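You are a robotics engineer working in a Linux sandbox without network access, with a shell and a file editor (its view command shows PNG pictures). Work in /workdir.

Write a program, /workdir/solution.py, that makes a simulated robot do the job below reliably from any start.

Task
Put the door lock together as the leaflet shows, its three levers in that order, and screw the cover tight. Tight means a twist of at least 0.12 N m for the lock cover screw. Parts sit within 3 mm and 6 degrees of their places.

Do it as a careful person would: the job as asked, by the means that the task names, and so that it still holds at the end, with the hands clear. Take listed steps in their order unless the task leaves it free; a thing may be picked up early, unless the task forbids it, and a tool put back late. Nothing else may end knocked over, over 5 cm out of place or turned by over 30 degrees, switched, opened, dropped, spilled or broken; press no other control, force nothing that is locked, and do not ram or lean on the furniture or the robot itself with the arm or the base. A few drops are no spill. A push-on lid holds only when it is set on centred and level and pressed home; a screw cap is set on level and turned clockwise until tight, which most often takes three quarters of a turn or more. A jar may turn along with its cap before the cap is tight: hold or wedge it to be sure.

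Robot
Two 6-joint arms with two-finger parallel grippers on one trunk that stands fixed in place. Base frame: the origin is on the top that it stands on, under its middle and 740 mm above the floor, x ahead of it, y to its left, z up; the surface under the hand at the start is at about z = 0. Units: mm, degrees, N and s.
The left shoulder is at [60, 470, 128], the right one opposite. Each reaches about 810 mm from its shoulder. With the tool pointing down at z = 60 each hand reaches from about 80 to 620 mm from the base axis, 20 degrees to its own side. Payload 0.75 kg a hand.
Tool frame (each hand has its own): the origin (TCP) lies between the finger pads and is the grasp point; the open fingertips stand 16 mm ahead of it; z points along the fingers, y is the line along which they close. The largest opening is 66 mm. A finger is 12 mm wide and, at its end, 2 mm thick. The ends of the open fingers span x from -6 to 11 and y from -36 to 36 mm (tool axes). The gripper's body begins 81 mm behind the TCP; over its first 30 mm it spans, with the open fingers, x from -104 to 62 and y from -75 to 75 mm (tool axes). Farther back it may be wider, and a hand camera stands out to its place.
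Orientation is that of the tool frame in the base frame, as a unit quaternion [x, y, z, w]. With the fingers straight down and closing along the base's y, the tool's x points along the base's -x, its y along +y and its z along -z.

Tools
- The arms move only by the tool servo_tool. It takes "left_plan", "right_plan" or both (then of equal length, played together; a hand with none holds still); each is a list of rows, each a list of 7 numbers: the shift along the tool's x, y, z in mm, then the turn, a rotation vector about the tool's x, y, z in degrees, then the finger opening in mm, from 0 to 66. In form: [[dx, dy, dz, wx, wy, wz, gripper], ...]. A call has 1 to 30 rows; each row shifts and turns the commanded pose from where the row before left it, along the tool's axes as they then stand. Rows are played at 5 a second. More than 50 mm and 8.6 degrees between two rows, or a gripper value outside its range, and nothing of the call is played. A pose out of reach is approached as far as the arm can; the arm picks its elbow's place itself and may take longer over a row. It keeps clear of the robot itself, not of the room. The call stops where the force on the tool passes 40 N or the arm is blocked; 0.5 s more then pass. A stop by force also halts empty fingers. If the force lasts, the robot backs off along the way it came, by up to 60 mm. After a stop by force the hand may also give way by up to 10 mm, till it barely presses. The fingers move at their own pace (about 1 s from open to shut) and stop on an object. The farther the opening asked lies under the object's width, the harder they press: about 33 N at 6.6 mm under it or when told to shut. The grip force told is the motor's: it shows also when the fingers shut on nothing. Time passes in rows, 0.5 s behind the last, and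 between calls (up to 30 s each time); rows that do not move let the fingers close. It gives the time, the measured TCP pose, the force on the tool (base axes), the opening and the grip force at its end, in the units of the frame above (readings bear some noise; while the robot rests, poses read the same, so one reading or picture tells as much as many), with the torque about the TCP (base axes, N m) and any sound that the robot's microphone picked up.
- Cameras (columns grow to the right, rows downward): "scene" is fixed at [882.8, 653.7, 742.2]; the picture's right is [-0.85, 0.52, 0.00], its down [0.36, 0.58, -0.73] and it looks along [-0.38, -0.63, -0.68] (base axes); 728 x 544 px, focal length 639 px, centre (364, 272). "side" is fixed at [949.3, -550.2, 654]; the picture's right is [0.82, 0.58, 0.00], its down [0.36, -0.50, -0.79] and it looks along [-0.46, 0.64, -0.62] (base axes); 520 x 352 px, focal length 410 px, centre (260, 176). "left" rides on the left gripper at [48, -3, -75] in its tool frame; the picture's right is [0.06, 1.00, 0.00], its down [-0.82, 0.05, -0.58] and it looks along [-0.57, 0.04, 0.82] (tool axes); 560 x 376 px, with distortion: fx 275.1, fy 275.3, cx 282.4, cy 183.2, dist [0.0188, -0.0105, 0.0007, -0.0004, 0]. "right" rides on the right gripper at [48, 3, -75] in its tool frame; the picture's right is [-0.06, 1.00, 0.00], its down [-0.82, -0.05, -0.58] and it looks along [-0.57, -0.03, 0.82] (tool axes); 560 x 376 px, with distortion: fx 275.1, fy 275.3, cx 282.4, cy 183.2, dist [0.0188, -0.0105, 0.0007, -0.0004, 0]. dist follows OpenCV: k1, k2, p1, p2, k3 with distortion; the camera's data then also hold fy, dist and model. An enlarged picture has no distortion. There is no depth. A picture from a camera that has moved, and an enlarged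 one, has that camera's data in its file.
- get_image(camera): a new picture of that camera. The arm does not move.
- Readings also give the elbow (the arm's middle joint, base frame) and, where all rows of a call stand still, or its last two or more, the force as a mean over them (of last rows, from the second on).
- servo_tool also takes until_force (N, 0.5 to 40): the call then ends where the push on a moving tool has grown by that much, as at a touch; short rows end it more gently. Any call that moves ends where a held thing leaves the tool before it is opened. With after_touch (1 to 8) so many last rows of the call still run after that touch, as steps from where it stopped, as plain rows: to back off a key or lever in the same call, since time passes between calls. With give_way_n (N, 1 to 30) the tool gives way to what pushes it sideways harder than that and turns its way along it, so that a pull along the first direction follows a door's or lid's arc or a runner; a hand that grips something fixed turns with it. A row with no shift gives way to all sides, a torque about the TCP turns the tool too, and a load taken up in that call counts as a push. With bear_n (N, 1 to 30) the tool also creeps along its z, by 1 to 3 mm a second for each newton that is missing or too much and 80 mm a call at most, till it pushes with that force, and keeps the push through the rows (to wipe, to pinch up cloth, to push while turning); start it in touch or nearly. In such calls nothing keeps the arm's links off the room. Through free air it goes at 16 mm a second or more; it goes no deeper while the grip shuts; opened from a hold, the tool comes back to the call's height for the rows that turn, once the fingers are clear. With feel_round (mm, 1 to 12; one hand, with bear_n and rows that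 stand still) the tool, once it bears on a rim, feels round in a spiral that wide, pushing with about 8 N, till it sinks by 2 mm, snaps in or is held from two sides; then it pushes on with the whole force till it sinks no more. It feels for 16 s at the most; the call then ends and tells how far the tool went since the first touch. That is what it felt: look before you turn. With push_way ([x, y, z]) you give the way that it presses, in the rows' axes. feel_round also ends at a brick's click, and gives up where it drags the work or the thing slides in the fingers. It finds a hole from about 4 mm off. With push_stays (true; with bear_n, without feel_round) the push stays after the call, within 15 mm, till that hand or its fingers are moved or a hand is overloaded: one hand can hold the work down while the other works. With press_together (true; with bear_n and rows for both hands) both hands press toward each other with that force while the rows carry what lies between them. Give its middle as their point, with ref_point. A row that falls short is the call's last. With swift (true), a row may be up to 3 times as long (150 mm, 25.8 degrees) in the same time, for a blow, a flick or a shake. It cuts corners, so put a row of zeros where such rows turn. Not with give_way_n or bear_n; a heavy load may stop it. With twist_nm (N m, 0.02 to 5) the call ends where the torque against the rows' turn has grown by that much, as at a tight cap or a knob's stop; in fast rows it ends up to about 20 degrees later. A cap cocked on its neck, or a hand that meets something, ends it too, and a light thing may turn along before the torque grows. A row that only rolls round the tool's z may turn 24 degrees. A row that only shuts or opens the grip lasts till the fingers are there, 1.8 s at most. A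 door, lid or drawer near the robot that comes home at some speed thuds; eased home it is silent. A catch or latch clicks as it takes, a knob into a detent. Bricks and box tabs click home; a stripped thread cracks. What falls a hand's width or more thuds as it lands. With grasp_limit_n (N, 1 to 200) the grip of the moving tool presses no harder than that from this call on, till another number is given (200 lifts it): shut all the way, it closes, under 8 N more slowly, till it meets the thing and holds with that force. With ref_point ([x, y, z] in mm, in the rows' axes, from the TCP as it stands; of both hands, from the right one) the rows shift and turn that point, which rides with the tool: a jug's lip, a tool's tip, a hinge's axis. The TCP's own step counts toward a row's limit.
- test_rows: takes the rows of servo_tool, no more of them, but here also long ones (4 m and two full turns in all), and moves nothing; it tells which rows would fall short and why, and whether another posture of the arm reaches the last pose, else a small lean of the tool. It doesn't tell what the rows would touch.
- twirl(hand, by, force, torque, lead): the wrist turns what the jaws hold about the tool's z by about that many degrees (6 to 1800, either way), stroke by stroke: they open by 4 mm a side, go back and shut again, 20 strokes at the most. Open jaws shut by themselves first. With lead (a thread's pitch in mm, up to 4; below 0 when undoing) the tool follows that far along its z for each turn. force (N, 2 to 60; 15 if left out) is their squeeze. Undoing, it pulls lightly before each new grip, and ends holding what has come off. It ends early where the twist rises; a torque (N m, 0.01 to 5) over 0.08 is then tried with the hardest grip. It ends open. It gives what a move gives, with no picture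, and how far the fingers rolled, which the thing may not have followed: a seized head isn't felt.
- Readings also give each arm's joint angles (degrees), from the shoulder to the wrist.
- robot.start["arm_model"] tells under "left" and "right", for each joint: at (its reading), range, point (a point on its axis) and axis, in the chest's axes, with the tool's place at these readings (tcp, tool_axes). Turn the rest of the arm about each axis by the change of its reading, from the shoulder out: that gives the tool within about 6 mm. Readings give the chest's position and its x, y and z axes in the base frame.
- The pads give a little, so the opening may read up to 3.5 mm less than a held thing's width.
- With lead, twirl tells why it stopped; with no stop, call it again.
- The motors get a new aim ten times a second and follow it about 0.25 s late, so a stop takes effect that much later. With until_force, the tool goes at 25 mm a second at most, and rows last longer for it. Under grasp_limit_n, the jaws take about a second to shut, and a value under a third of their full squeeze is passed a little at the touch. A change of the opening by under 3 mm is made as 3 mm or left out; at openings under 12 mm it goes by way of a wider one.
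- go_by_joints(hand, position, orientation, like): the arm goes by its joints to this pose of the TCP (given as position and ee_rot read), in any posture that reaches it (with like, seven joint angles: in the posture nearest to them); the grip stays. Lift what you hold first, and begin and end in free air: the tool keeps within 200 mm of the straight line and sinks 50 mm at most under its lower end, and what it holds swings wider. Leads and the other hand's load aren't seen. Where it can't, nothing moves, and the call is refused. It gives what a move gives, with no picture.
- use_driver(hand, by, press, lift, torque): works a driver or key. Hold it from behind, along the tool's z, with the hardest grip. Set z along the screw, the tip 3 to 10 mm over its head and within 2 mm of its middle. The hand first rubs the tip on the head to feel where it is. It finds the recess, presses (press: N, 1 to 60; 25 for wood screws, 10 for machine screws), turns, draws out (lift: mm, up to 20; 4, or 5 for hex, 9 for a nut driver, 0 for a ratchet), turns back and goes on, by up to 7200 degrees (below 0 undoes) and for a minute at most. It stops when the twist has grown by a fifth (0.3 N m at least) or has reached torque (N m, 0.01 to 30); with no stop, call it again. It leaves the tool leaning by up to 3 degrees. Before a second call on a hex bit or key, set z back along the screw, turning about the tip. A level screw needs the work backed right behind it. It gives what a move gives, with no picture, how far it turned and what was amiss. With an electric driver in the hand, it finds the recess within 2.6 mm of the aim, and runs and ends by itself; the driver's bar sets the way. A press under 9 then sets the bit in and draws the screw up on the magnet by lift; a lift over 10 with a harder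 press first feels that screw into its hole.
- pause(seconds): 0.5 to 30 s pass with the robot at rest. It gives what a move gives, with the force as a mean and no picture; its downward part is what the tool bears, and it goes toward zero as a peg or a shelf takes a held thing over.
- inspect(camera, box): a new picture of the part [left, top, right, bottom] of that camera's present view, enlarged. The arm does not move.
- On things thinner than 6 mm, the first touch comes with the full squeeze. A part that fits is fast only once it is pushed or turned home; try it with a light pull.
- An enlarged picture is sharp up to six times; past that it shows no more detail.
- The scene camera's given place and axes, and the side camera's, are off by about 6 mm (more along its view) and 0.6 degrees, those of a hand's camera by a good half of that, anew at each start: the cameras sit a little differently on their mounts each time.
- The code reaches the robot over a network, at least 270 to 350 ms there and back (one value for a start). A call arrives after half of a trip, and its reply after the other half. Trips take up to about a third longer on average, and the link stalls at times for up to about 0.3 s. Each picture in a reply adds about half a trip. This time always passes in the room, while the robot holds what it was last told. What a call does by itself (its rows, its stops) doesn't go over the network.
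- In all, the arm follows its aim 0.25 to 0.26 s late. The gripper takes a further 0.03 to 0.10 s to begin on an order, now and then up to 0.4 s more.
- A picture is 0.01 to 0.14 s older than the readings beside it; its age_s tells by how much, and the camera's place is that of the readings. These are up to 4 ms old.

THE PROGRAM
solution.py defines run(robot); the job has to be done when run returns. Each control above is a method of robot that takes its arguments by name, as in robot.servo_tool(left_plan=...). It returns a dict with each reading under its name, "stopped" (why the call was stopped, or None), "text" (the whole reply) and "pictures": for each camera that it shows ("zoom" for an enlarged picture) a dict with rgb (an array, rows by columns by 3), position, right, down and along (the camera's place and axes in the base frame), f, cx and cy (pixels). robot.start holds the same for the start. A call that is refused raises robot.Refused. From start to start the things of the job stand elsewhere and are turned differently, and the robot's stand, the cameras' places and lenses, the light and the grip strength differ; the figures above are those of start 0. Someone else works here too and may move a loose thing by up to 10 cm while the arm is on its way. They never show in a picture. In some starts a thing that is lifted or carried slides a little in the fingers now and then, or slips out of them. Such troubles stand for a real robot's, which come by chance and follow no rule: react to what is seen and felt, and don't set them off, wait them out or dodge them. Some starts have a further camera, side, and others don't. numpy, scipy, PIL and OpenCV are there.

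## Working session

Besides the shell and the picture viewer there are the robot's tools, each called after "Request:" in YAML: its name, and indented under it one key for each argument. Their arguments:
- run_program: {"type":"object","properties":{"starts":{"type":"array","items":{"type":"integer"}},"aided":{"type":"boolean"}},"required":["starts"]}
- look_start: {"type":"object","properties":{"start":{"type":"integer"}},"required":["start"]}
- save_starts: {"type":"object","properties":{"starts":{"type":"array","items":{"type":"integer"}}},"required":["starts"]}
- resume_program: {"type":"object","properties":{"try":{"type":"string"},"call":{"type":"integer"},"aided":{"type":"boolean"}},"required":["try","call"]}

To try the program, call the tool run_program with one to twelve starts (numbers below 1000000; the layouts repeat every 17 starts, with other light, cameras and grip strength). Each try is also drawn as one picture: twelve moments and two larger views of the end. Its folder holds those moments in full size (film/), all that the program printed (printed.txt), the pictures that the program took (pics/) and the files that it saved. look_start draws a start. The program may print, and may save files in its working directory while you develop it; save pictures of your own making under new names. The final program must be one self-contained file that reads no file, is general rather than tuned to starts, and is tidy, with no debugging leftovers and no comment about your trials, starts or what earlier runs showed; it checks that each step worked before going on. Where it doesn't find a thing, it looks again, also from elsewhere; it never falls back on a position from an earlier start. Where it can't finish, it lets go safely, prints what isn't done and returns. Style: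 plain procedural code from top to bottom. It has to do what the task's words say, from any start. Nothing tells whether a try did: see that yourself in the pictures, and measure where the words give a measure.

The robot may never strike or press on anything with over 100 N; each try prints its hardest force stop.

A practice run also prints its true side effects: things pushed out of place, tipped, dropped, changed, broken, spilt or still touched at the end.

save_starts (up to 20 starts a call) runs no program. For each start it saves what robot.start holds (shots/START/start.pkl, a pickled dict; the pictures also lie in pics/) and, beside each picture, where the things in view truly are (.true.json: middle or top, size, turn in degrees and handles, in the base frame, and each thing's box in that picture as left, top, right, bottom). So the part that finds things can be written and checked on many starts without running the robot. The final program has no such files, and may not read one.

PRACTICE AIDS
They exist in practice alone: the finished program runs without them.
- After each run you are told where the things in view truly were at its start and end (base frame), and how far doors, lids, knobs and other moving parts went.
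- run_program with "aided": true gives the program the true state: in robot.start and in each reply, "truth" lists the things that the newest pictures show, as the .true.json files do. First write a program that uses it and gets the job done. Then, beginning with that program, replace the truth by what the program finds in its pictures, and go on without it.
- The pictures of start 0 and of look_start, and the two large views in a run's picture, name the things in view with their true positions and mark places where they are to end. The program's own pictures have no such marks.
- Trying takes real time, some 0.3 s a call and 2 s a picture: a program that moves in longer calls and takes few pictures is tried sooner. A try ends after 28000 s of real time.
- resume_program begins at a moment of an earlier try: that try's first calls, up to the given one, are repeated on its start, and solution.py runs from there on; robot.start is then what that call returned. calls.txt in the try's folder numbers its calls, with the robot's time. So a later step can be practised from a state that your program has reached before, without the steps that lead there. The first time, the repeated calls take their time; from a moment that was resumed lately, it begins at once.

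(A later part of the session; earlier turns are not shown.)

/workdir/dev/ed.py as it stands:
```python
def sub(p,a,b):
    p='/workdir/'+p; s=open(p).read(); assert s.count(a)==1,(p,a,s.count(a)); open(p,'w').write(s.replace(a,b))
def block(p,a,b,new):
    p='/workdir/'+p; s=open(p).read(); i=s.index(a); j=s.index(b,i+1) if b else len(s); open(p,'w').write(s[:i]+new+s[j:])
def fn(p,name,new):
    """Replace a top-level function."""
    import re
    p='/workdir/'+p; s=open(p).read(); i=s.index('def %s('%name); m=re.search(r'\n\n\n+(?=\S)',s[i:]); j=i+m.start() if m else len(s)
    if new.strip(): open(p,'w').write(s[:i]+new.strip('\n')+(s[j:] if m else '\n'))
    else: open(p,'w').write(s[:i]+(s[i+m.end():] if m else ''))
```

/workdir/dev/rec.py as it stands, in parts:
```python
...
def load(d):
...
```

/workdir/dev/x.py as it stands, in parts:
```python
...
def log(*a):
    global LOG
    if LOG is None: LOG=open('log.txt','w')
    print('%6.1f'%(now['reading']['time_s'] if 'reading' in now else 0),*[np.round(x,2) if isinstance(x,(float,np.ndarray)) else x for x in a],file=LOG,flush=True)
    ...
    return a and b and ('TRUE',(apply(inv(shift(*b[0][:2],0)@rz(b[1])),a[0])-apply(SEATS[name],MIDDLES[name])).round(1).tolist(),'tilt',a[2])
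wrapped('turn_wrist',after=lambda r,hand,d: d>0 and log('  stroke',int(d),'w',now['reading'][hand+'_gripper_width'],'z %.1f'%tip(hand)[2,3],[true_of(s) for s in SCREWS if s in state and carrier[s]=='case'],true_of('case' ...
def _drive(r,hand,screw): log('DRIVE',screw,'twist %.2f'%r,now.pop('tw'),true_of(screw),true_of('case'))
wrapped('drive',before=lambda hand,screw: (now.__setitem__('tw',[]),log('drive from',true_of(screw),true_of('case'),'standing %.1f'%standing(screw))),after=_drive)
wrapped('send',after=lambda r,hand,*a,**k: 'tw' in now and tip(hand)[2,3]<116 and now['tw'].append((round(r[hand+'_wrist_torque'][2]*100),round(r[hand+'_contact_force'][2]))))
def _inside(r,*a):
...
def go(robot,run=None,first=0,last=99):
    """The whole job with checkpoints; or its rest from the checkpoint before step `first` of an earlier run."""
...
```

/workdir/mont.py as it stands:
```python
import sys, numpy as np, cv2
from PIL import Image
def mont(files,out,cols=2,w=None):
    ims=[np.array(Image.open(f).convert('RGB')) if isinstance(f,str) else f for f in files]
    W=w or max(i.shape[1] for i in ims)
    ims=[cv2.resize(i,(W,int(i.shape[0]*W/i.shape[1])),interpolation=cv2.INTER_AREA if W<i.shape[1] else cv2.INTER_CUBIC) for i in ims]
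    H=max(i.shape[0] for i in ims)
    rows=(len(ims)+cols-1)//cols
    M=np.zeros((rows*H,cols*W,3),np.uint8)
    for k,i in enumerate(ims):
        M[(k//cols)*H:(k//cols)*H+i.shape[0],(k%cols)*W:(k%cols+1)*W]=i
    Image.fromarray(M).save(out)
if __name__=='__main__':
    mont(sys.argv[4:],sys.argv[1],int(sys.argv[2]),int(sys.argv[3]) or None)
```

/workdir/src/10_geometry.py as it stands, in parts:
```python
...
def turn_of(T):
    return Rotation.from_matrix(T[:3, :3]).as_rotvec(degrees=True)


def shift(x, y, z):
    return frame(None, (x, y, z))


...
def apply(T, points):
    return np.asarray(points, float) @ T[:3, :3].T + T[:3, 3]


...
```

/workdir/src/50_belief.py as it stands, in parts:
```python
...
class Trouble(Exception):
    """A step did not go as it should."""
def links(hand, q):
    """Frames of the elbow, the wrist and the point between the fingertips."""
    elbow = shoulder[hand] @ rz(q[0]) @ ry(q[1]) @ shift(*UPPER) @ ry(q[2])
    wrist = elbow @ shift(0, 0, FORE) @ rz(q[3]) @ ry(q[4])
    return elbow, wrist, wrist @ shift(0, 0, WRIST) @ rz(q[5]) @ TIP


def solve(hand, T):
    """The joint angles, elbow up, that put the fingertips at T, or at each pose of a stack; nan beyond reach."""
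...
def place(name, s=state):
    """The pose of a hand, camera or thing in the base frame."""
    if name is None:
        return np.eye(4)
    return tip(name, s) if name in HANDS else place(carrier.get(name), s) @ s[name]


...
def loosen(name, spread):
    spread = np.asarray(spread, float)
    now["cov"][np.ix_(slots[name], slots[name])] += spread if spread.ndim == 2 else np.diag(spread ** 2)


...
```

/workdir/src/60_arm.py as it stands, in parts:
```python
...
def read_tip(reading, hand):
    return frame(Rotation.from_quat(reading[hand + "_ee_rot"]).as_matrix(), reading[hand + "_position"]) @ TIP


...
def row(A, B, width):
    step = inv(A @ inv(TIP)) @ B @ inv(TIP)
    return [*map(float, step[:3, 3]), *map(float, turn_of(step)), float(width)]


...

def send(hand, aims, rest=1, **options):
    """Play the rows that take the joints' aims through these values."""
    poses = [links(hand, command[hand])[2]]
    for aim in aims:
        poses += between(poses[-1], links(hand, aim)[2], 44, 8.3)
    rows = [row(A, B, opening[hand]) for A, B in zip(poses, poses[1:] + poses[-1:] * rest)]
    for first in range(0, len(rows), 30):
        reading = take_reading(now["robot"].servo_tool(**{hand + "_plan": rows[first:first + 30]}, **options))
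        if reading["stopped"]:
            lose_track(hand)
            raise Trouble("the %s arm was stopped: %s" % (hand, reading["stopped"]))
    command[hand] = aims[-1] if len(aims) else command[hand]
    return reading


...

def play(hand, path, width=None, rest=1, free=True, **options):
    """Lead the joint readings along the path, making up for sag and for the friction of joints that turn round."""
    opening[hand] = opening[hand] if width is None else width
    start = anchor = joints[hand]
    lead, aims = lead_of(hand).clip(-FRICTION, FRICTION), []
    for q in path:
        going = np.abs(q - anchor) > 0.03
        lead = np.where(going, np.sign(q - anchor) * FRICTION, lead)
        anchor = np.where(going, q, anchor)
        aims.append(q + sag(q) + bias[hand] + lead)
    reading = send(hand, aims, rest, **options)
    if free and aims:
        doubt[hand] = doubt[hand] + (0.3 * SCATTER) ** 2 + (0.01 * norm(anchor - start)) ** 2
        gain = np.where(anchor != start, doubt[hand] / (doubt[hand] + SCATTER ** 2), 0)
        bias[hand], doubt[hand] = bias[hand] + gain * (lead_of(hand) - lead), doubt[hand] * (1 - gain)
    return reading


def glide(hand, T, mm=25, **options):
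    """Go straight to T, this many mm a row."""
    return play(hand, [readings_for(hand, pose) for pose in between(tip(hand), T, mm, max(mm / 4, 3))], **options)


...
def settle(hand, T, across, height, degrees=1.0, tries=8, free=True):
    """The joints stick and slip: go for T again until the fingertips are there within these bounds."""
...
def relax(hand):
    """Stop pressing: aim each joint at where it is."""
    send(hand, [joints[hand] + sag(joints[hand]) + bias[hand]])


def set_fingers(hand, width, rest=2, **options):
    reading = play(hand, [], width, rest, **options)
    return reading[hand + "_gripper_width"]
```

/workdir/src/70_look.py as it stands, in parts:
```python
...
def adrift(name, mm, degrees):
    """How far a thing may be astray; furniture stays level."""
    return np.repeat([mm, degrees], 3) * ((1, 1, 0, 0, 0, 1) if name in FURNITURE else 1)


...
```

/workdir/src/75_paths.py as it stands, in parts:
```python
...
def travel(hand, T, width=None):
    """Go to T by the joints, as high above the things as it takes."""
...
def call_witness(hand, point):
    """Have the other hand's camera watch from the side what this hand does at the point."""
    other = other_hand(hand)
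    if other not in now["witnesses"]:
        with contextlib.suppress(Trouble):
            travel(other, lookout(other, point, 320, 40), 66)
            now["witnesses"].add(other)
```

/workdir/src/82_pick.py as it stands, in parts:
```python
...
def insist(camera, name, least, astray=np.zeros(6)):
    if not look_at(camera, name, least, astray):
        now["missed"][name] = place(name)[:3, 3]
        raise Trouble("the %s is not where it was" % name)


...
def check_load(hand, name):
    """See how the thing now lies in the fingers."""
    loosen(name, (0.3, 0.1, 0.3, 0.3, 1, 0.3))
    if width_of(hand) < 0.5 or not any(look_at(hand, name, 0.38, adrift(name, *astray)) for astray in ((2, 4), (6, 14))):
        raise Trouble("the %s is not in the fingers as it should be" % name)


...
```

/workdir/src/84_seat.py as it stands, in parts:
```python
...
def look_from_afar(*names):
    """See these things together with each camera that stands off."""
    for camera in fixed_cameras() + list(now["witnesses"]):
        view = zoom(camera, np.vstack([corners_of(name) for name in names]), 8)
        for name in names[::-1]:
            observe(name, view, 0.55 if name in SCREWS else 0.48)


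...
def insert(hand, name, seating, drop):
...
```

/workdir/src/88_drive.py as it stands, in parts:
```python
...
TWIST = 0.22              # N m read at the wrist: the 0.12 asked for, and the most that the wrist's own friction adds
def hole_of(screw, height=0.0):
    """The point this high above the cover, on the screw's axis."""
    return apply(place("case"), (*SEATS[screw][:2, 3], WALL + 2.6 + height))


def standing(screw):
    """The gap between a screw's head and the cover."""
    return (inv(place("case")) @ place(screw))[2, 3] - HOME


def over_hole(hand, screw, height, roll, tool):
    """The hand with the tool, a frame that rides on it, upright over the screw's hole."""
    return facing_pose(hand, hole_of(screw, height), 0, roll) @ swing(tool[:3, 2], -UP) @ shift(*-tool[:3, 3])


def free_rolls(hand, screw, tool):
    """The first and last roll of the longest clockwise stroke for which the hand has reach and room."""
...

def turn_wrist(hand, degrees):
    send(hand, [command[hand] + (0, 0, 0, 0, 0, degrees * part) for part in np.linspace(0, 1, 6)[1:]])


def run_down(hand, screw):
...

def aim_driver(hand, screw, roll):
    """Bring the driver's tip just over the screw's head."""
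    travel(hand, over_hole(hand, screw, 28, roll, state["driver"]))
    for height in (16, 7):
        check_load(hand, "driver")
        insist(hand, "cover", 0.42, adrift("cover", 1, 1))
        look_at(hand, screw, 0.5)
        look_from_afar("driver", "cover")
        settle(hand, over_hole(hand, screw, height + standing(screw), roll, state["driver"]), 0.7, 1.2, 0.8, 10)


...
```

View /workdir/m1.png

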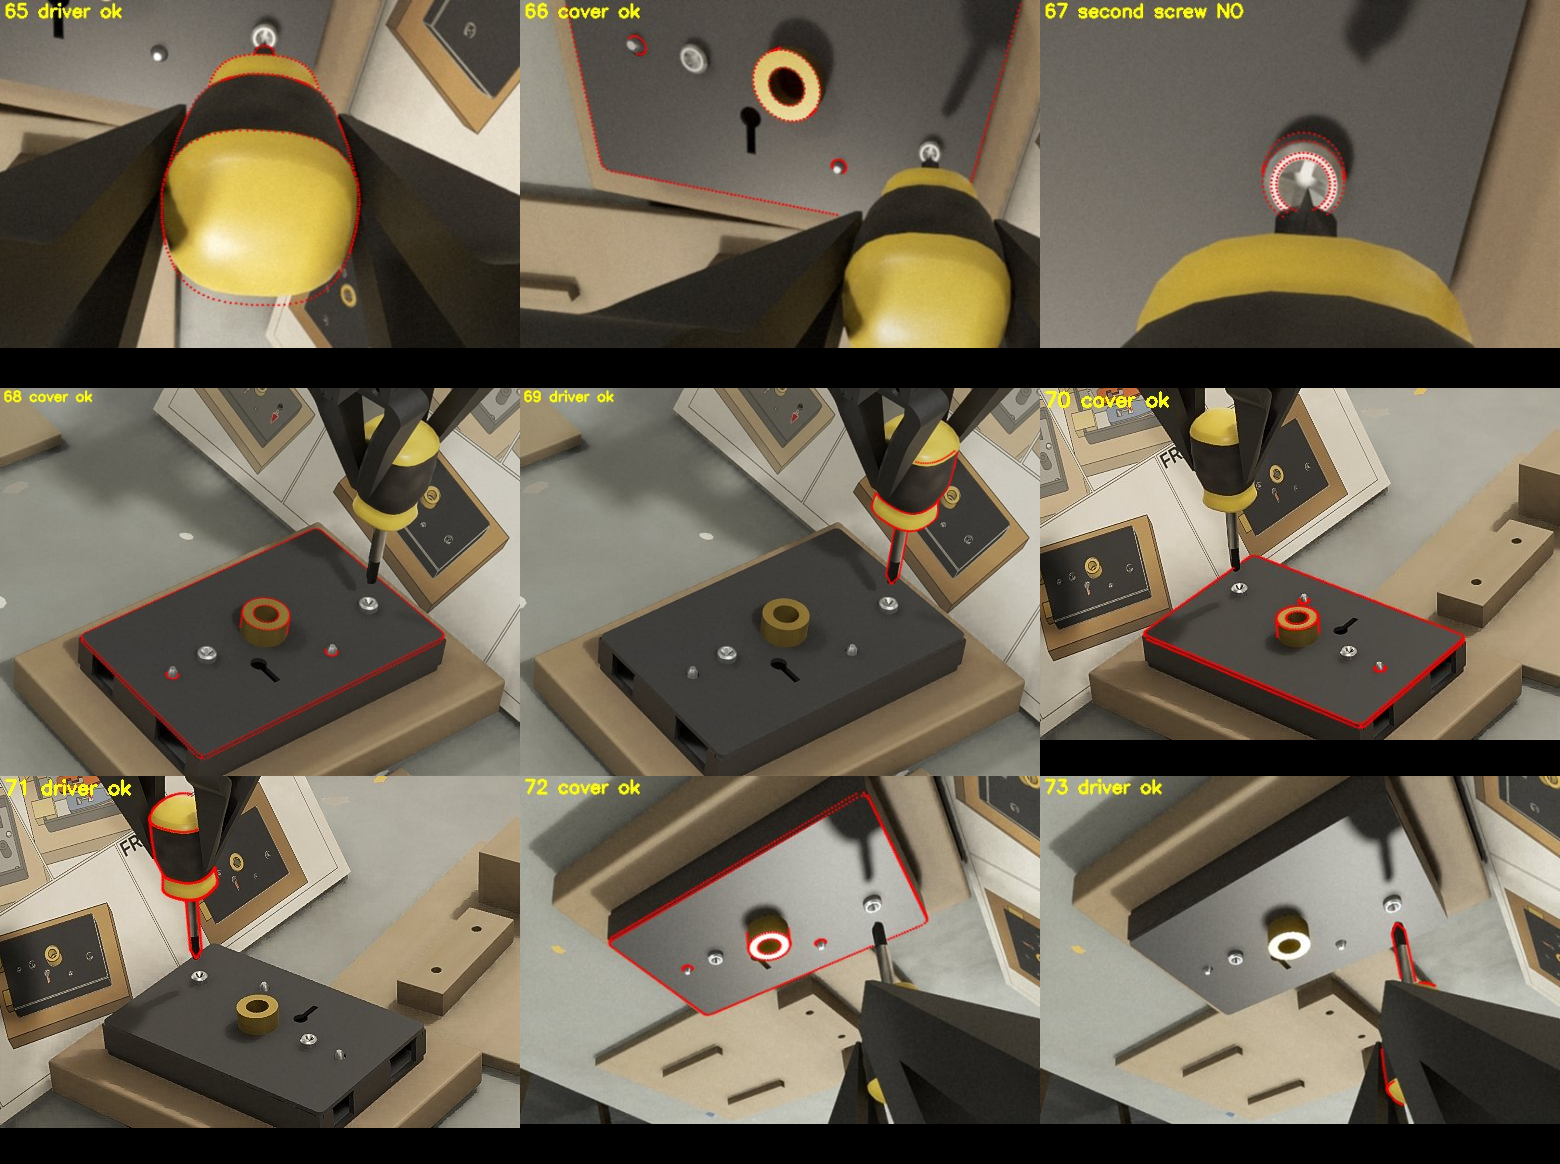

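```bash
cd /workdir && cat > dev/an8.py <<'EOF'
import sys; sys.path.insert(0,'/workdir/dev')
from load import *
import pickle
def calls(d):
    with open(d+'/log.pkl','rb') as f:
        while True:
            try: yield pickle.load(f)
            except EOFError: return
L=[r for n,k,r,t in calls('runs/027_start0') if n=='servo_tool']
for a,b in ((1208,1226),(1250,1266),(1280,1296),(1335,1352)):
    p0=None
    for r in L:
        if a<r['time_s']<b:
            p=apply(read_tip(r,'left'),(-4.6,0,62.8)); p0=p if p0 is None else p0
            print(r['time_s'],p,r['left_contact_force'])
    print()
EOF
python dev/an8.py
```

```text
1208.6 [397.31  95.34  60.98] [0.7, -2.1, -1.1]
1209.9 [400.74  92.44  61.82] [-4.2, 4.4, -1.1]
1211.1 [401.7  94.   61.9] [2.6, -3.5, -1.4]
1212.3 [401.08  93.24  60.93] [4.6, -5.2, 0.3]
1216.9 [400.7   93.57  52.72] [1.2, 0.1, 0.7]
1218.1 [400.92  94.15  48.81] [0.7, -1.7, 1.8]
1219.3 [400.94  93.59  48.42] [-1.3, 1.5, 4.0]
1220.5 [400.9   93.67  48.32] [-0.2, 0.5, 9.4]
1221.7 [401.24  93.67  48.33] [0.6, 0.7, 13.1]
1222.9 [401.27  93.6   47.94] [-1.5, 1.0, 7.5]
1224.2 [401.63  92.94  47.37] [-0.9, 1.4, 9.1]
1225.4 [401.31  92.94  47.25] [-3.3, 2.7, 7.0]

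1250.7 [313.32 106.58  50.95] [1.0, -0.3, 0.7]
1251.9 [310.83 106.7   51.23] [-3.1, 3.5, -1.5]
1253.2 [312.48 106.53  52.14] [-3.1, 2.9, -1.7]
1254.4 [314.55 106.08  49.85] [0.7, 0.8, 5.2]
1255.6 [314.82 104.97  49.97] [2.0, -0.9, 9.2]
1256.9 [314.85 104.1   49.98] [0.8, -1.5, 12.3]
1258.1 [315.44 102.2   50.22] [0.9, -0.5, 13.9]
1259.3 [315.26 101.24  49.95] [-1.3, 0.7, 11.5]
1260.6 [314.89 100.81  49.97] [-1.1, -0.3, 12.2]
1261.8 [314.69 100.47  50.27] [-0.5, 1.3, 11.4]
1263.1 [314.29  99.98  50.28] [-1.1, -0.6, 14.4]
1264.4 [314.7   99.12  50.61] [-0.3, 1.2, -1.5]

1280.3 [313.66 102.32  51.78] [0.6, -0.2, 0.5]
1281.5 [312.5  102.27  51.66] [-1.9, 2.6, -1.8]
1282.7 [315.69 100.82  54.76] [1.4, -0.4, -2.3]
1284.0 [313.3  102.19  52.35] [-1.7, 3.7, -1.6]
1285.3 [315.93 101.66  50.71] [3.5, -3.9, -0.5]
1286.5 [316.22 100.62  50.69] [1.1, -1.3, 10.5]
1287.8 [316.39  99.7   50.75] [0.4, -0.5, 12.7]
1289.0 [316.54  98.66  50.9 ] [0.0, -1.0, 13.9]
1290.3 [315.93  97.99  50.94] [-2.0, 2.7, 10.8]
1291.5 [315.1   97.75  50.94] [-1.1, 1.6, 11.7]
1292.8 [313.92  97.66  51.03] [-0.8, 1.7, 10.4]
1294.0 [312.92  97.41  50.92] [-1.4, 3.2, 12.7]
1295.2 [312.07  97.64  50.88] [-1.0, 2.2, 12.0]

1335.7 [312.85 101.25  51.37] [-0.3, 1.3, 0.3]
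1337.0 [316.4   98.39  54.69] [0.3, 0.8, -2.9]
1338.2 [315.35  97.95  54.15] [2.2, -3.6, -1.5]
1339.5 [314.97  98.65  50.59] [-0.4, 0.2, 1.6]
1340.7 [314.91  99.48  49.38] [-0.1, 1.2, 9.1]
1341.9 [315.73  95.92  49.44] [0.5, -1.0, 10.2]
1343.2 [315.69  94.29  49.43] [-1.3, -1.2, 13.6]
1344.4 [314.18  93.57  48.46] [-2.0, 1.6, 10.6]
1345.6 [312.68  93.57  48.44] [-2.8, 2.3, 11.2]
1346.9 [310.69  93.88  48.4 ] [-3.1, 0.7, 10.8]
1348.1 [309.09  94.22  48.42] [-2.5, 0.8, 10.6]
1349.3 [307.39  94.85  47.93] [-3.4, 1.6, 11.0]
1350.6 [305.97  95.9   48.14] [-3.5, 2.6, 12.0]
1351.8 [305.94  95.9   48.34] [0.8, -0.6, -3.6]
```

```bash
cd /workdir && python - <<'EOF'
import sys; sys.path.insert(0,'/workdir/dev')
from ed import *
sub('src/60_arm.py','return [*map(float, step[:3, 3]), *map(float, turn_of(step)), float(width)]','return np.r_[step[:3, 3], turn_of(step), width].round(6).tolist()')
sub('src/60_arm.py','def send(hand, aims, rest=1, **options):','def send(hand, aims, rest=1, degrees=8.3):')
sub('src/60_arm.py','links(hand, aim)[2], 44, 8.3)','links(hand, aim)[2], 44, degrees)')
sub('src/60_arm.py','rows[first:first + 30]}, **options))','rows[first:first + 30]}))')
sub('src/60_arm.py','def play(hand, path, width=None, rest=1, free=True, **options):','def play(hand, path, width=None, rest=1, free=True):')
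sub('src/60_arm.py','send(hand, aims, rest, **options)','send(hand, aims, rest)')
fn('src/60_arm.py','set_fingers','''
def set_fingers(hand, width, rest=2):
    return play(hand, [], width, rest)[hand + "_gripper_width"]
''')
fn('src/88_drive.py','turn_wrist','''
def turn_wrist(hand, degrees):
    send(hand, [command[hand] + (0, 0, 0, 0, 0, degrees * k / 14) for k in range(1, 15)], degrees=23)
''')
block('src/88_drive.py','def aim_driver',None,'''def engage(hand, screw, roll):
    """Set the driver's tip into the recess of the screw's head."""
    def goal(height):
        return over_hole(hand, screw, standing(screw) + 4.1 + height, roll, state["driver"])
    travel(hand, goal(24))
    for height in (12, 3, 3, 3, 3):
        check_load(hand, "driver")
        insist(hand, "cover", 0.42, adrift("cover", 1, 1))
        look_from_afar("driver", "cover")
        settle(hand, goal(height), 1, 1.5, 0.8)
        if height == 3:
            if settle(hand, goal(-0.8), 1, 0.9, 1, 6, free=False):
                return
            glide(hand, goal(7), 5, free=False)
    raise Trouble("the driver does not find the recess of the %s" % screw)


def drive(hand, screw):
    """Press the driver into the screw's head and turn it in small steps. Gives the twist that it then bears."""
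    call_witness(hand, hole_of(screw))
    first, last = free_rolls(hand, screw, state["driver"])
    first, twists = min(first, last + 220), [0.0]
    engage(hand, screw, first)
    for down, degrees in [(2.4, 0)] * 3 + [(0, 8)] * ((first - last) // 8):
        off = (hole_of(screw) - place("driver")[:3, 3])[:2]
        if norm(off) > 9 or twists[-1] > 0.36 or min(twists[-5:]) > TWIST:
            break
        aim = shift(*0.7 * off, -down) @ links(hand, command[hand])[2] @ state["driver"] @ rz(-degrees) @ inv(state["driver"])
        twists.append(-tip(hand)[:3, 2] @ send(hand, [solve(hand, aim)])[hand + "_wrist_torque"])
    relax(hand)
    loosen("case", (2, 2, 0, 0, 0, 3))
    glide(hand, shift(0, 0, 24) @ tip(hand), 5, free=False)
    return min(twists[-2:])
''')
sub('dev/x.py',"round(r[hand+'_contact_force'][2]))))","round(r[hand+'_contact_force'][2]),*(place('driver')[:3,3]-hole_of(now['sc'],4.1)).round(1).tolist())))")
sub('dev/x.py',"(now.__setitem__('tw',[]),log(","(now.update(tw=[],sc=screw),log(")
EOF
cat > solution.py <<'EOF'
import sys; sys.path.insert(0,'/workdir/dev')
from x import *
def run(robot): go(robot)
EOF
cat > dev/sum.sh <<'EOF'
#!/bin/bash
# sum.sh run : one line per step, with troubles
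for d in /workdir/runs/$1*; do echo "## $(basename $d)"; grep -E '====|!! (fit_part|fit_screw|recover|survey|check_inside|drive|bring_in)|GAVE|CRASH|LOCATE|PUT DOWN|REVIEW.*False|DRAGGED|DRIVE' $d/log.txt | awk '!(/!!/ && $1==p){print} {p=(/!!/?$1:"")}' | sed -e 's/np.float64//g; s/  */ /g; s/\.0\([],]\)/\1/g; s/fitting the //; s/==== /=/; s/ real [0-9]*$//; s/^ *//; s/^\([0-9]*\)\.[0-9]/\1/' | cut -c1-${2:-70} | tr '\n' '|'; echo; done
EOF
chmod +x dev/sum.sh
```

```text
(no output)
```

Request:
run_program:
  starts: [0,1,2,3,4,5,6,13]
  aided: true

```text
start 0: the program ran to its end; ended at 646 s after 445 calls; force stops 0; side effects: none; picture: runs/028_start0/film.png
truly, at the start (base frame, mm): rim lock case middle [482.0, 22.0, 25.0], turned -151.0 degrees; latch bolt middle [326.0, -237.0, 14.0], turned 140.0 degrees; latch spring middle [382.0, -165.0, 14.0], turned 77.0 degrees; spindle follower middle [405.0, -319.0, 17.0], turned -101.0 degrees; dead bolt middle [430.0, -220.0, 25.0], turned 90.0 degrees; brass lock lever middle [530.0, -272.0, 19.0], turned 90.0 degrees; blued lock lever middle [485.0, -272.0, 19.0], turned 90.0 degrees; copper lock lever middle [575.0, -272.0, 19.0], turned 90.0 degrees; lock cover middle [500.0, 390.0, 19.0], turned -101.0 degrees; lock cover screw middle [483.0, 269.0, 13.0], turned 119.0 degrees; lock cover screw middle [458.0, 172.0, 4.0], turned 117.0 degrees; lock leaflet middle [179.0, 97.0, 133.0], turned 91.0 degrees; short screwdriver middle [380.0, 346.0, 57.0], turned -78.0 degrees; lock cover board middle [461.0, 299.0, 23.0], turned 97.0 degrees; lock parts board middle [470.0, -220.0, 9.0], turned 90.0 degrees
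truly, at the end (base frame, mm): rim lock case middle [370.0, -14.0, 25.0], turned -91.0 degrees; latch bolt middle [392.0, 17.0, 35.0], turned -91.0 degrees; latch spring middle [396.0, -52.0, 33.0], turned -90.0 degrees; spindle follower middle [372.0, -16.0, 36.0], turned 132.0 degrees; dead bolt middle [344.0, 13.0, 36.0], turned -91.0 degrees; brass lock lever middle [344.0, -8.0, 33.0], turned -92.0 degrees; blued lock lever middle [344.0, -8.0, 36.0], turned -92.0 degrees; copper lock lever middle [590.0, -273.0, 15.0], turned 86.0 degrees; lock cover middle [500.0, 390.0, 19.0], turned -101.0 degrees; lock cover screw middle [483.0, 269.0, 13.0], turned 119.0 degrees; lock cover screw middle [458.0, 172.0, 4.0], turned 117.0 degrees; short screwdriver middle [380.0, 346.0, 57.0], turned -78.0 degrees; lock cover board middle [461.0, 299.0, 23.0], turned 97.0 degrees; laser level middle [230.0, 870.0, 95.0], turned -90.0 degrees; lock parts board middle [470.0, -220.0, 9.0], turned 90.0 degrees
GAVE UP fitting the copper lever the right hand finds no grip on the copper lever

start 1: the program ran to its end; ended at 946 s after 689 calls; force stops 0; side effects: none; picture: runs/028_start1/film.png
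truly, at the start (base frame, mm): rim lock case middle [441.0, -27.0, 25.0], turned 94.0 degrees; latch bolt middle [370.0, -244.0, 16.0], turned -81.0 degrees; latch spring middle [434.0, -394.0, 5.0], turned -4.0 degrees; spindle follower middle [507.0, -259.0, 17.0], turned 126.0 degrees; dead bolt middle [495.0, -170.0, 17.0], turned 166.0 degrees; brass lock lever middle [533.0, -330.0, 19.0], turned 84.0 degrees; blued lock lever middle [488.0, -325.0, 19.0], turned 84.0 degrees; copper lock lever middle [577.0, -334.0, 19.0], turned 84.0 degrees; lock cover middle [552.0, 199.0, 23.0], turned -59.0 degrees; lock cover screw middle [451.0, 340.0, 12.0], turned 77.0 degrees; lock cover screw middle [436.0, 218.0, 13.0], turned -137.0 degrees; lock leaflet middle [200.0, 57.0, 133.0], turned 92.0 degrees; lock parts board middle [478.0, -271.0, 9.0], turned 84.0 degrees; short screwdriver middle [392.0, 279.0, 57.0], turned -71.0 degrees; lock cover board middle [478.0, 242.0, 23.0], turned 103.0 degrees
truly, at the end (base frame, mm): rim lock case middle [379.0, -55.0, 25.0], turned 94.0 degrees; latch bolt middle [359.0, -88.0, 35.0], turned 94.0 degrees; latch spring middle [350.0, -20.0, 33.0], turned -88.0 degrees; spindle follower middle [377.0, -53.0, 36.0], turned -41.0 degrees; dead bolt middle [407.0, -79.0, 36.0], turned 94.0 degrees; brass lock lever middle [407.0, -58.0, 33.0], turned 98.0 degrees; blued lock lever middle [407.0, -58.0, 36.0], turned 97.0 degrees; copper lock lever middle [407.0, -58.0, 39.0], turned 97.0 degrees; lock cover middle [552.0, 199.0, 23.0], turned -59.0 degrees; lock cover screw middle [451.0, 340.0, 12.0], turned 77.0 degrees; lock cover screw middle [436.0, 218.0, 13.0], turned -137.0 degrees; lock leaflet middle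 [197.0, 57.0, 133.0], turned 92.0 degrees; lock parts board middle [478.0, -271.0, 9.0], turned 84.0 degrees; laser level switch middle [230.0, 820.0, 147.0], turned to -10.0 degrees (shut -10.0, open 10.0); laser level middle [230.0, 820.0, 95.0], turned -90.0 degrees; short screwdriver middle [392.0, 279.0, 57.0], turned -71.0 degrees
truly, parts that move: laser level switch turns from -10 (shut) to 10 (open) degrees: -10 at the start, -10 to -10 on the way, -10 at the end
CRASH                                       ~~~~~^^^^^^^^^
  File "/workdir/src/50_belief.py", line 71, in place
    return tip(name, s) if name in HANDS else place(carrier.get(name), s) @ s[name]
                                                                            ~^^^^^^
KeyError: 'copper lever'

start 2: the program ran to its end; ended at 2577 s after 1818 calls; force stops 0; side effects: none; picture: runs/028_start2/film.png
truly, at the start (base frame, mm): rim lock case middle [457.0, 37.0, 25.0], turned -11.0 degrees; latch bolt middle [331.0, -230.0, 11.0], turned 78.0 degrees; latch spring middle [608.0, -120.0, 14.0], turned 80.0 degrees; spindle follower middle [387.0, -158.0, 17.0], turned 27.0 degrees; dead bolt middle [440.0, -289.0, 22.0], turned 90.0 degrees; brass lock lever middle [535.0, -276.0, 19.0], turned 90.0 degrees; blued lock lever middle [490.0, -276.0, 19.0], turned 90.0 degrees; copper lock lever middle [580.0, -276.0, 19.0], turned 90.0 degrees; lock cover middle [595.0, 267.0, 18.0], turned -125.0 degrees; lock cover screw middle [457.0, 316.0, 13.0], turned 150.0 degrees; lock cover screw middle [397.0, 199.0, 7.0], turned -89.0 degrees; lock leaflet middle [177.0, 69.0, 133.0], turned 85.0 degrees; lock parts board middle [474.0, -224.0, 9.0], turned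 90.0 degrees; short screwdriver middle [393.0, 370.0, 57.0], turned -88.0 degrees; lock cover board middle [465.0, 310.0, 23.0], turned 87.0 degrees
truly, at the end (base frame, mm): rim lock case middle [390.0, 128.0, 25.0], turned 3.0 degrees; latch bolt middle [357.0, 148.0, 35.0], turned 3.0 degrees; spindle follower middle [392.0, 130.0, 36.0], turned 47.0 degrees; dead bolt middle [366.0, 101.0, 36.0], turned 3.0 degrees; brass lock lever middle [387.0, 101.0, 33.0], turned 4.0 degrees; blued lock lever middle [387.0, 101.0, 36.0], turned 4.0 degrees; copper lock lever middle [387.0, 101.0, 39.0], turned 5.0 degrees; lock cover middle [390.0, 129.0, 51.0], turned 3.0 degrees; lock cover screw middle [358.0, 129.0, 43.0], turned 24.0 degrees; lock cover screw middle [445.0, 119.0, 43.0], turned -99.0 degrees; short screwdriver middle [395.0, 373.0, 57.0], turned -98.0 degrees; lock cover board middle [468.0, 314.0, 23.0], turned 88.0 degrees; lock parts board middle [477.0, -221.0, 9.0], turned 89.0 degrees

start 3: the program ran to its end; ended at 1775 s after 1206 calls; force stops 0; side effects: none; picture: runs/028_start3/film.png
truly, at the start (base frame, mm): rim lock case middle [505.0, 41.0, 25.0], turned -29.0 degrees; latch bolt middle [323.0, -205.0, 11.0], turned 80.0 degrees; latch spring middle [397.0, -239.0, 14.0], turned 19.0 degrees; spindle follower middle [497.0, -177.0, 17.0], turned 166.0 degrees; dead bolt middle [577.0, -199.0, 18.0], turned -88.0 degrees; brass lock lever middle [508.0, -317.0, 19.0], turned 83.0 degrees; blued lock lever middle [464.0, -312.0, 19.0], turned 83.0 degrees; copper lock lever middle [553.0, -322.0, 19.0], turned 83.0 degrees; lock cover middle [606.0, 347.0, 19.0], turned 110.0 degrees; lock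 cover screw middle [456.0, 307.0, 13.0], turned -36.0 degrees; lock cover screw middle [459.0, 358.0, 13.0], turned -179.0 degrees; lock leaflet middle [180.0, -93.0, 133.0], turned 92.0 degrees; short screwdriver middle [410.0, 339.0, 57.0], turned -88.0 degrees; lock cover board middle [482.0, 279.0, 23.0], turned 87.0 degrees; lock parts board middle [455.0, -259.0, 9.0], turned 83.0 degrees
truly, at the end (base frame, mm): rim lock case middle [365.0, 108.0, 25.0], turned 3.0 degrees; latch bolt middle [332.0, 128.0, 35.0], turned 3.0 degrees; spindle follower middle [367.0, 110.0, 36.0], turned -130.0 degrees; dead bolt middle [341.0, 80.0, 36.0], turned 3.0 degrees; brass lock lever middle [362.0, 82.0, 33.0], turned 4.0 degrees; blued lock lever middle [362.0, 81.0, 36.0], turned 5.0 degrees; copper lock lever middle [362.0, 81.0, 39.0], turned 6.0 degrees; lock cover middle [365.0, 108.0, 51.0], turned 4.0 degrees; short screwdriver middle [410.0, 349.0, 57.0], turned -119.0 degrees; laser level middle [230.0, 870.0, 95.0], turned -90.0 degrees; lock cover board middle [479.0, 287.0, 23.0], turned 85.0 degrees; lock parts board middle [455.0, -259.0, 9.0], turned 83.0 degrees

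start 4: the program ran to its end; ended at 411 s after 242 calls; force stops 0; side effects: none; picture: runs/028_start4/film.png
truly, at the start (base frame, mm): rim lock case middle [498.0, -6.0, 25.0], turned -13.0 degrees; latch bolt middle [287.0, -359.0, 14.0], turned 26.0 degrees; latch spring middle [438.0, -207.0, 14.0], turned -26.0 degrees; spindle follower middle [504.0, -170.0, 8.0], turned 33.0 degrees; dead bolt middle [363.0, -175.0, 13.0], turned 178.0 degrees; brass lock lever middle [495.0, -343.0, 19.0], turned 88.0 degrees; blued lock lever middle [450.0, -342.0, 19.0], turned 88.0 degrees; copper lock lever middle [540.0, -344.0, 19.0], turned 88.0 degrees; lock cover middle [606.0, 325.0, 20.0], turned 64.0 degrees; lock cover screw middle [515.0, 193.0, 13.0], turned -7.0 degrees; lock cover screw middle [463.0, 214.0, 13.0], turned -177.0 degrees; lock leaflet middle [171.0, -81.0, 133.0], turned 87.0 degrees; short screwdriver middle [412.0, 316.0, 57.0], turned -79.0 degrees; lock cover board middle [492.0, 267.0, 23.0], turned 95.0 degrees; lock parts board middle [437.0, -289.0, 9.0], turned 88.0 degrees
truly, at the end (base frame, mm): rim lock case middle [392.0, -74.0, 25.0], turned -12.0 degrees; latch bolt middle [367.0, -46.0, 35.0], turned -12.0 degrees; latch spring middle [438.0, -207.0, 14.0], turned -26.0 degrees; spindle follower middle [504.0, -170.0, 8.0], turned 33.0 degrees; dead bolt middle [363.0, -175.0, 13.0], turned 178.0 degrees; brass lock lever middle [495.0, -343.0, 19.0], turned 88.0 degrees; blued lock lever middle [450.0, -342.0, 19.0], turned 88.0 degrees; copper lock lever middle [540.0, -344.0, 19.0], turned 88.0 degrees; lock cover middle [606.0, 325.0, 20.0], turned 64.0 degrees; lock cover screw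 middle [515.0, 193.0, 13.0], turned -7.0 degrees; lock cover screw middle [463.0, 214.0, 13.0], turned -177.0 degrees; short screwdriver middle [412.0, 316.0, 57.0], turned -79.0 degrees; lock parts board middle [437.0, -289.0, 9.0], turned 88.0 degrees; lock cover board middle [492.0, 267.0, 23.0], turned 95.0 degrees
GAVE UP fitting the follower the right hand finds no grip on the follower

start 5: the program ran to its end; ended at 1133 s after 691 calls; force stops 0; side effects: none; picture: runs/028_start5/film.png
truly, at the start (base frame, mm): rim lock case middle [403.0, 101.0, 25.0], turned -172.0 degrees; latch bolt middle [344.0, -125.0, 16.0], turned -124.0 degrees; latch spring middle [540.0, -108.0, 14.0], turned 113.0 degrees; spindle follower middle [507.0, -167.0, 17.0], turned -174.0 degrees; dead bolt middle [435.0, -206.0, 25.0], turned 79.0 degrees; brass lock lever middle [543.0, -241.0, 19.0], turned 95.0 degrees; blued lock lever middle [498.0, -245.0, 19.0], turned 95.0 degrees; copper lock lever middle [588.0, -237.0, 19.0], turned 95.0 degrees; lock cover middle [602.0, 436.0, 18.0], turned -31.0 degrees; lock cover screw middle [602.0, 278.0, 13.0], turned -130.0 degrees; lock cover screw middle [481.0, 248.0, 4.0], turned -5.0 degrees; lock leaflet middle [159.0, 65.0, 133.0], turned 91.0 degrees; short screwdriver middle [427.0, 429.0, 57.0], turned -94.0 degrees; lock cover board middle [491.0, 361.0, 23.0], turned 81.0 degrees
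truly, at the end (base frame, mm): rim lock case middle [335.0, 80.0, 25.0], turned 92.0 degrees; latch bolt middle [314.0, 47.0, 35.0], turned 92.0 degrees; spindle follower middle [333.0, 82.0, 36.0], turned -42.0 degrees; dead bolt middle [362.0, 55.0, 36.0], turned 92.0 degrees; brass lock lever middle [362.0, 76.0, 33.0], turned 94.0 degrees; blued lock lever middle [362.0, 76.0, 36.0], turned 94.0 degrees; copper lock lever middle [361.0, 76.0, 39.0], turned 92.0 degrees; lock cover middle [335.0, 81.0, 51.0], turned 92.0 degrees; lock cover screw middle [605.0, 282.0, 13.0], turned -104.0 degrees; lock cover screw middle [476.0, 266.0, 4.0], turned -97.0 degrees; short screwdriver middle [431.0, 442.0, 57.0], turned -97.0 degrees; lock cover board middle [496.0, 374.0, 23.0], turned 82.0 degrees; laser level middle [230.0, 920.0, 95.0], turned -90.0 degrees; lock parts board middle [479.0, -195.0, 9.0], turned 95.0 degrees
GAVE UP fitting the first screw the fingers did not get hold of the first screw

start 6: the program ran to its end; ended at 506 s after 356 calls; force stops 0; side effects: none; picture: runs/028_start6/film.png
truly, at the start (base frame, mm): rim lock case middle [508.0, 24.0, 25.0], turned -168.0 degrees; latch bolt middle [329.0, -244.0, 16.0], turned -160.0 degrees; latch spring middle [539.0, -228.0, 14.0], turned 97.0 degrees; spindle follower middle [528.0, -152.0, 17.0], turned -92.0 degrees; dead bolt middle [401.0, -149.0, 17.0], turned 129.0 degrees; brass lock lever middle [522.0, -293.0, 19.0], turned 73.0 degrees; blued lock lever middle [479.0, -280.0, 19.0], turned 73.0 degrees; copper lock lever middle [565.0, -306.0, 19.0], turned 73.0 degrees; lock cover middle [537.0, 288.0, 24.0], turned 92.0 degrees; lock cover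 screw middle [595.0, 173.0, 4.0], turned -160.0 degrees; lock cover screw middle [464.0, 365.0, 13.0], turned 82.0 degrees; lock leaflet middle [192.0, 141.0, 133.0], turned 93.0 degrees; short screwdriver middle [401.0, 341.0, 57.0], turned -83.0 degrees; lock cover board middle [477.0, 287.0, 23.0], turned 92.0 degrees
truly, at the end (base frame, mm): rim lock case middle [341.0, -21.0, 25.0], turned 88.0 degrees; latch bolt middle [318.0, -52.0, 35.0], turned 88.0 degrees; latch spring middle [315.0, 18.0, 33.0], turned -92.0 degrees; spindle follower middle [338.0, -19.0, 36.0], turned -47.0 degrees; dead bolt middle [391.0, -175.0, 17.0], turned 134.0 degrees; brass lock lever middle [526.0, -307.0, 19.0], turned 79.0 degrees; blued lock lever middle [481.0, -298.0, 19.0], turned 79.0 degrees; copper lock lever middle [570.0, -315.0, 19.0], turned 79.0 degrees; lock cover middle [537.0, 288.0, 24.0], turned 92.0 degrees; lock cover screw middle [595.0, 173.0, 4.0], turned -160.0 degrees; lock cover screw middle [464.0, 365.0, 13.0], turned 82.0 degrees; lock leaflet middle [177.0, 142.0, 133.0], turned 89.0 degrees; short screwdriver middle [401.0, 341.0, 57.0], turned -83.0 degrees; lock parts board middle [477.0, -245.0, 9.0], turned 79.0 degrees; lock cover board middle [477.0, 287.0, 23.0], turned 92.0 degrees; laser level middle [230.0, 870.0, 95.0], turned -90.0 degrees
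GAVE UP fitting the dead bolt the right hand cannot reach that far

start 13: the program ran to its end; ended at 2113 s after 1526 calls; force stops 0; side effects: none; picture: runs/028_start13/film.png
truly, at the start (base frame, mm): rim lock case middle [520.0, 28.0, 25.0], turned -80.0 degrees; latch bolt middle [352.0, -331.0, 16.0], turned -20.0 degrees; latch spring middle [545.0, -221.0, 14.0], turned 2.0 degrees; spindle follower middle [634.0, -249.0, 8.0], turned 78.0 degrees; dead bolt middle [387.0, -247.0, 20.0], turned 157.0 degrees; brass lock lever middle [518.0, -303.0, 19.0], turned 81.0 degrees; blued lock lever middle [474.0, -296.0, 19.0], turned 81.0 degrees; copper lock lever middle [562.0, -310.0, 19.0], turned 81.0 degrees; lock cover middle [566.0, 251.0, 20.0], turned 144.0 degrees; lock cover screw middle [404.0, 299.0, 13.0], turned -161.0 degrees; lock cover screw middle [439.0, 189.0, 4.0], turned -121.0 degrees; lock leaflet middle [163.0, -50.0, 133.0], turned 90.0 degrees; short screwdriver middle [386.0, 369.0, 57.0], turned -92.0 degrees; lock cover board middle [453.0, 303.0, 23.0], turned 83.0 degrees
truly, at the end (base frame, mm): rim lock case middle [399.0, 96.0, 25.0], turned -103.0 degrees; latch bolt middle [427.0, 120.0, 35.0], turned -103.0 degrees; latch spring middle [416.0, 53.0, 33.0], turned 77.0 degrees; spindle follower middle [400.0, 93.0, 36.0], turned 123.0 degrees; dead bolt middle [379.0, 126.0, 36.0], turned -103.0 degrees; brass lock lever middle [375.0, 106.0, 33.0], turned -104.0 degrees; blued lock lever middle [375.0, 106.0, 36.0], turned -103.0 degrees; copper lock lever middle [374.0, 106.0, 39.0], turned -103.0 degrees; lock cover middle [552.0, 499.0, 7.0], turned 90.0 degrees; lock cover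 screw middle [417.0, 498.0, 4.0], turned -169.0 degrees; lock cover screw middle [439.0, 189.0, 4.0], turned -121.0 degrees; short screwdriver middle [386.0, 369.0, 57.0], turned -92.0 degrees; lock cover board middle [453.0, 303.0, 23.0], turned 83.0 degrees; laser level middle [230.0, 870.0, 95.0], turned -90.0 degrees; lock parts board middle [467.0, -243.0, 9.0], turned 81.0 degrees
GAVE UP fitting the first screw the case is not where it was
```

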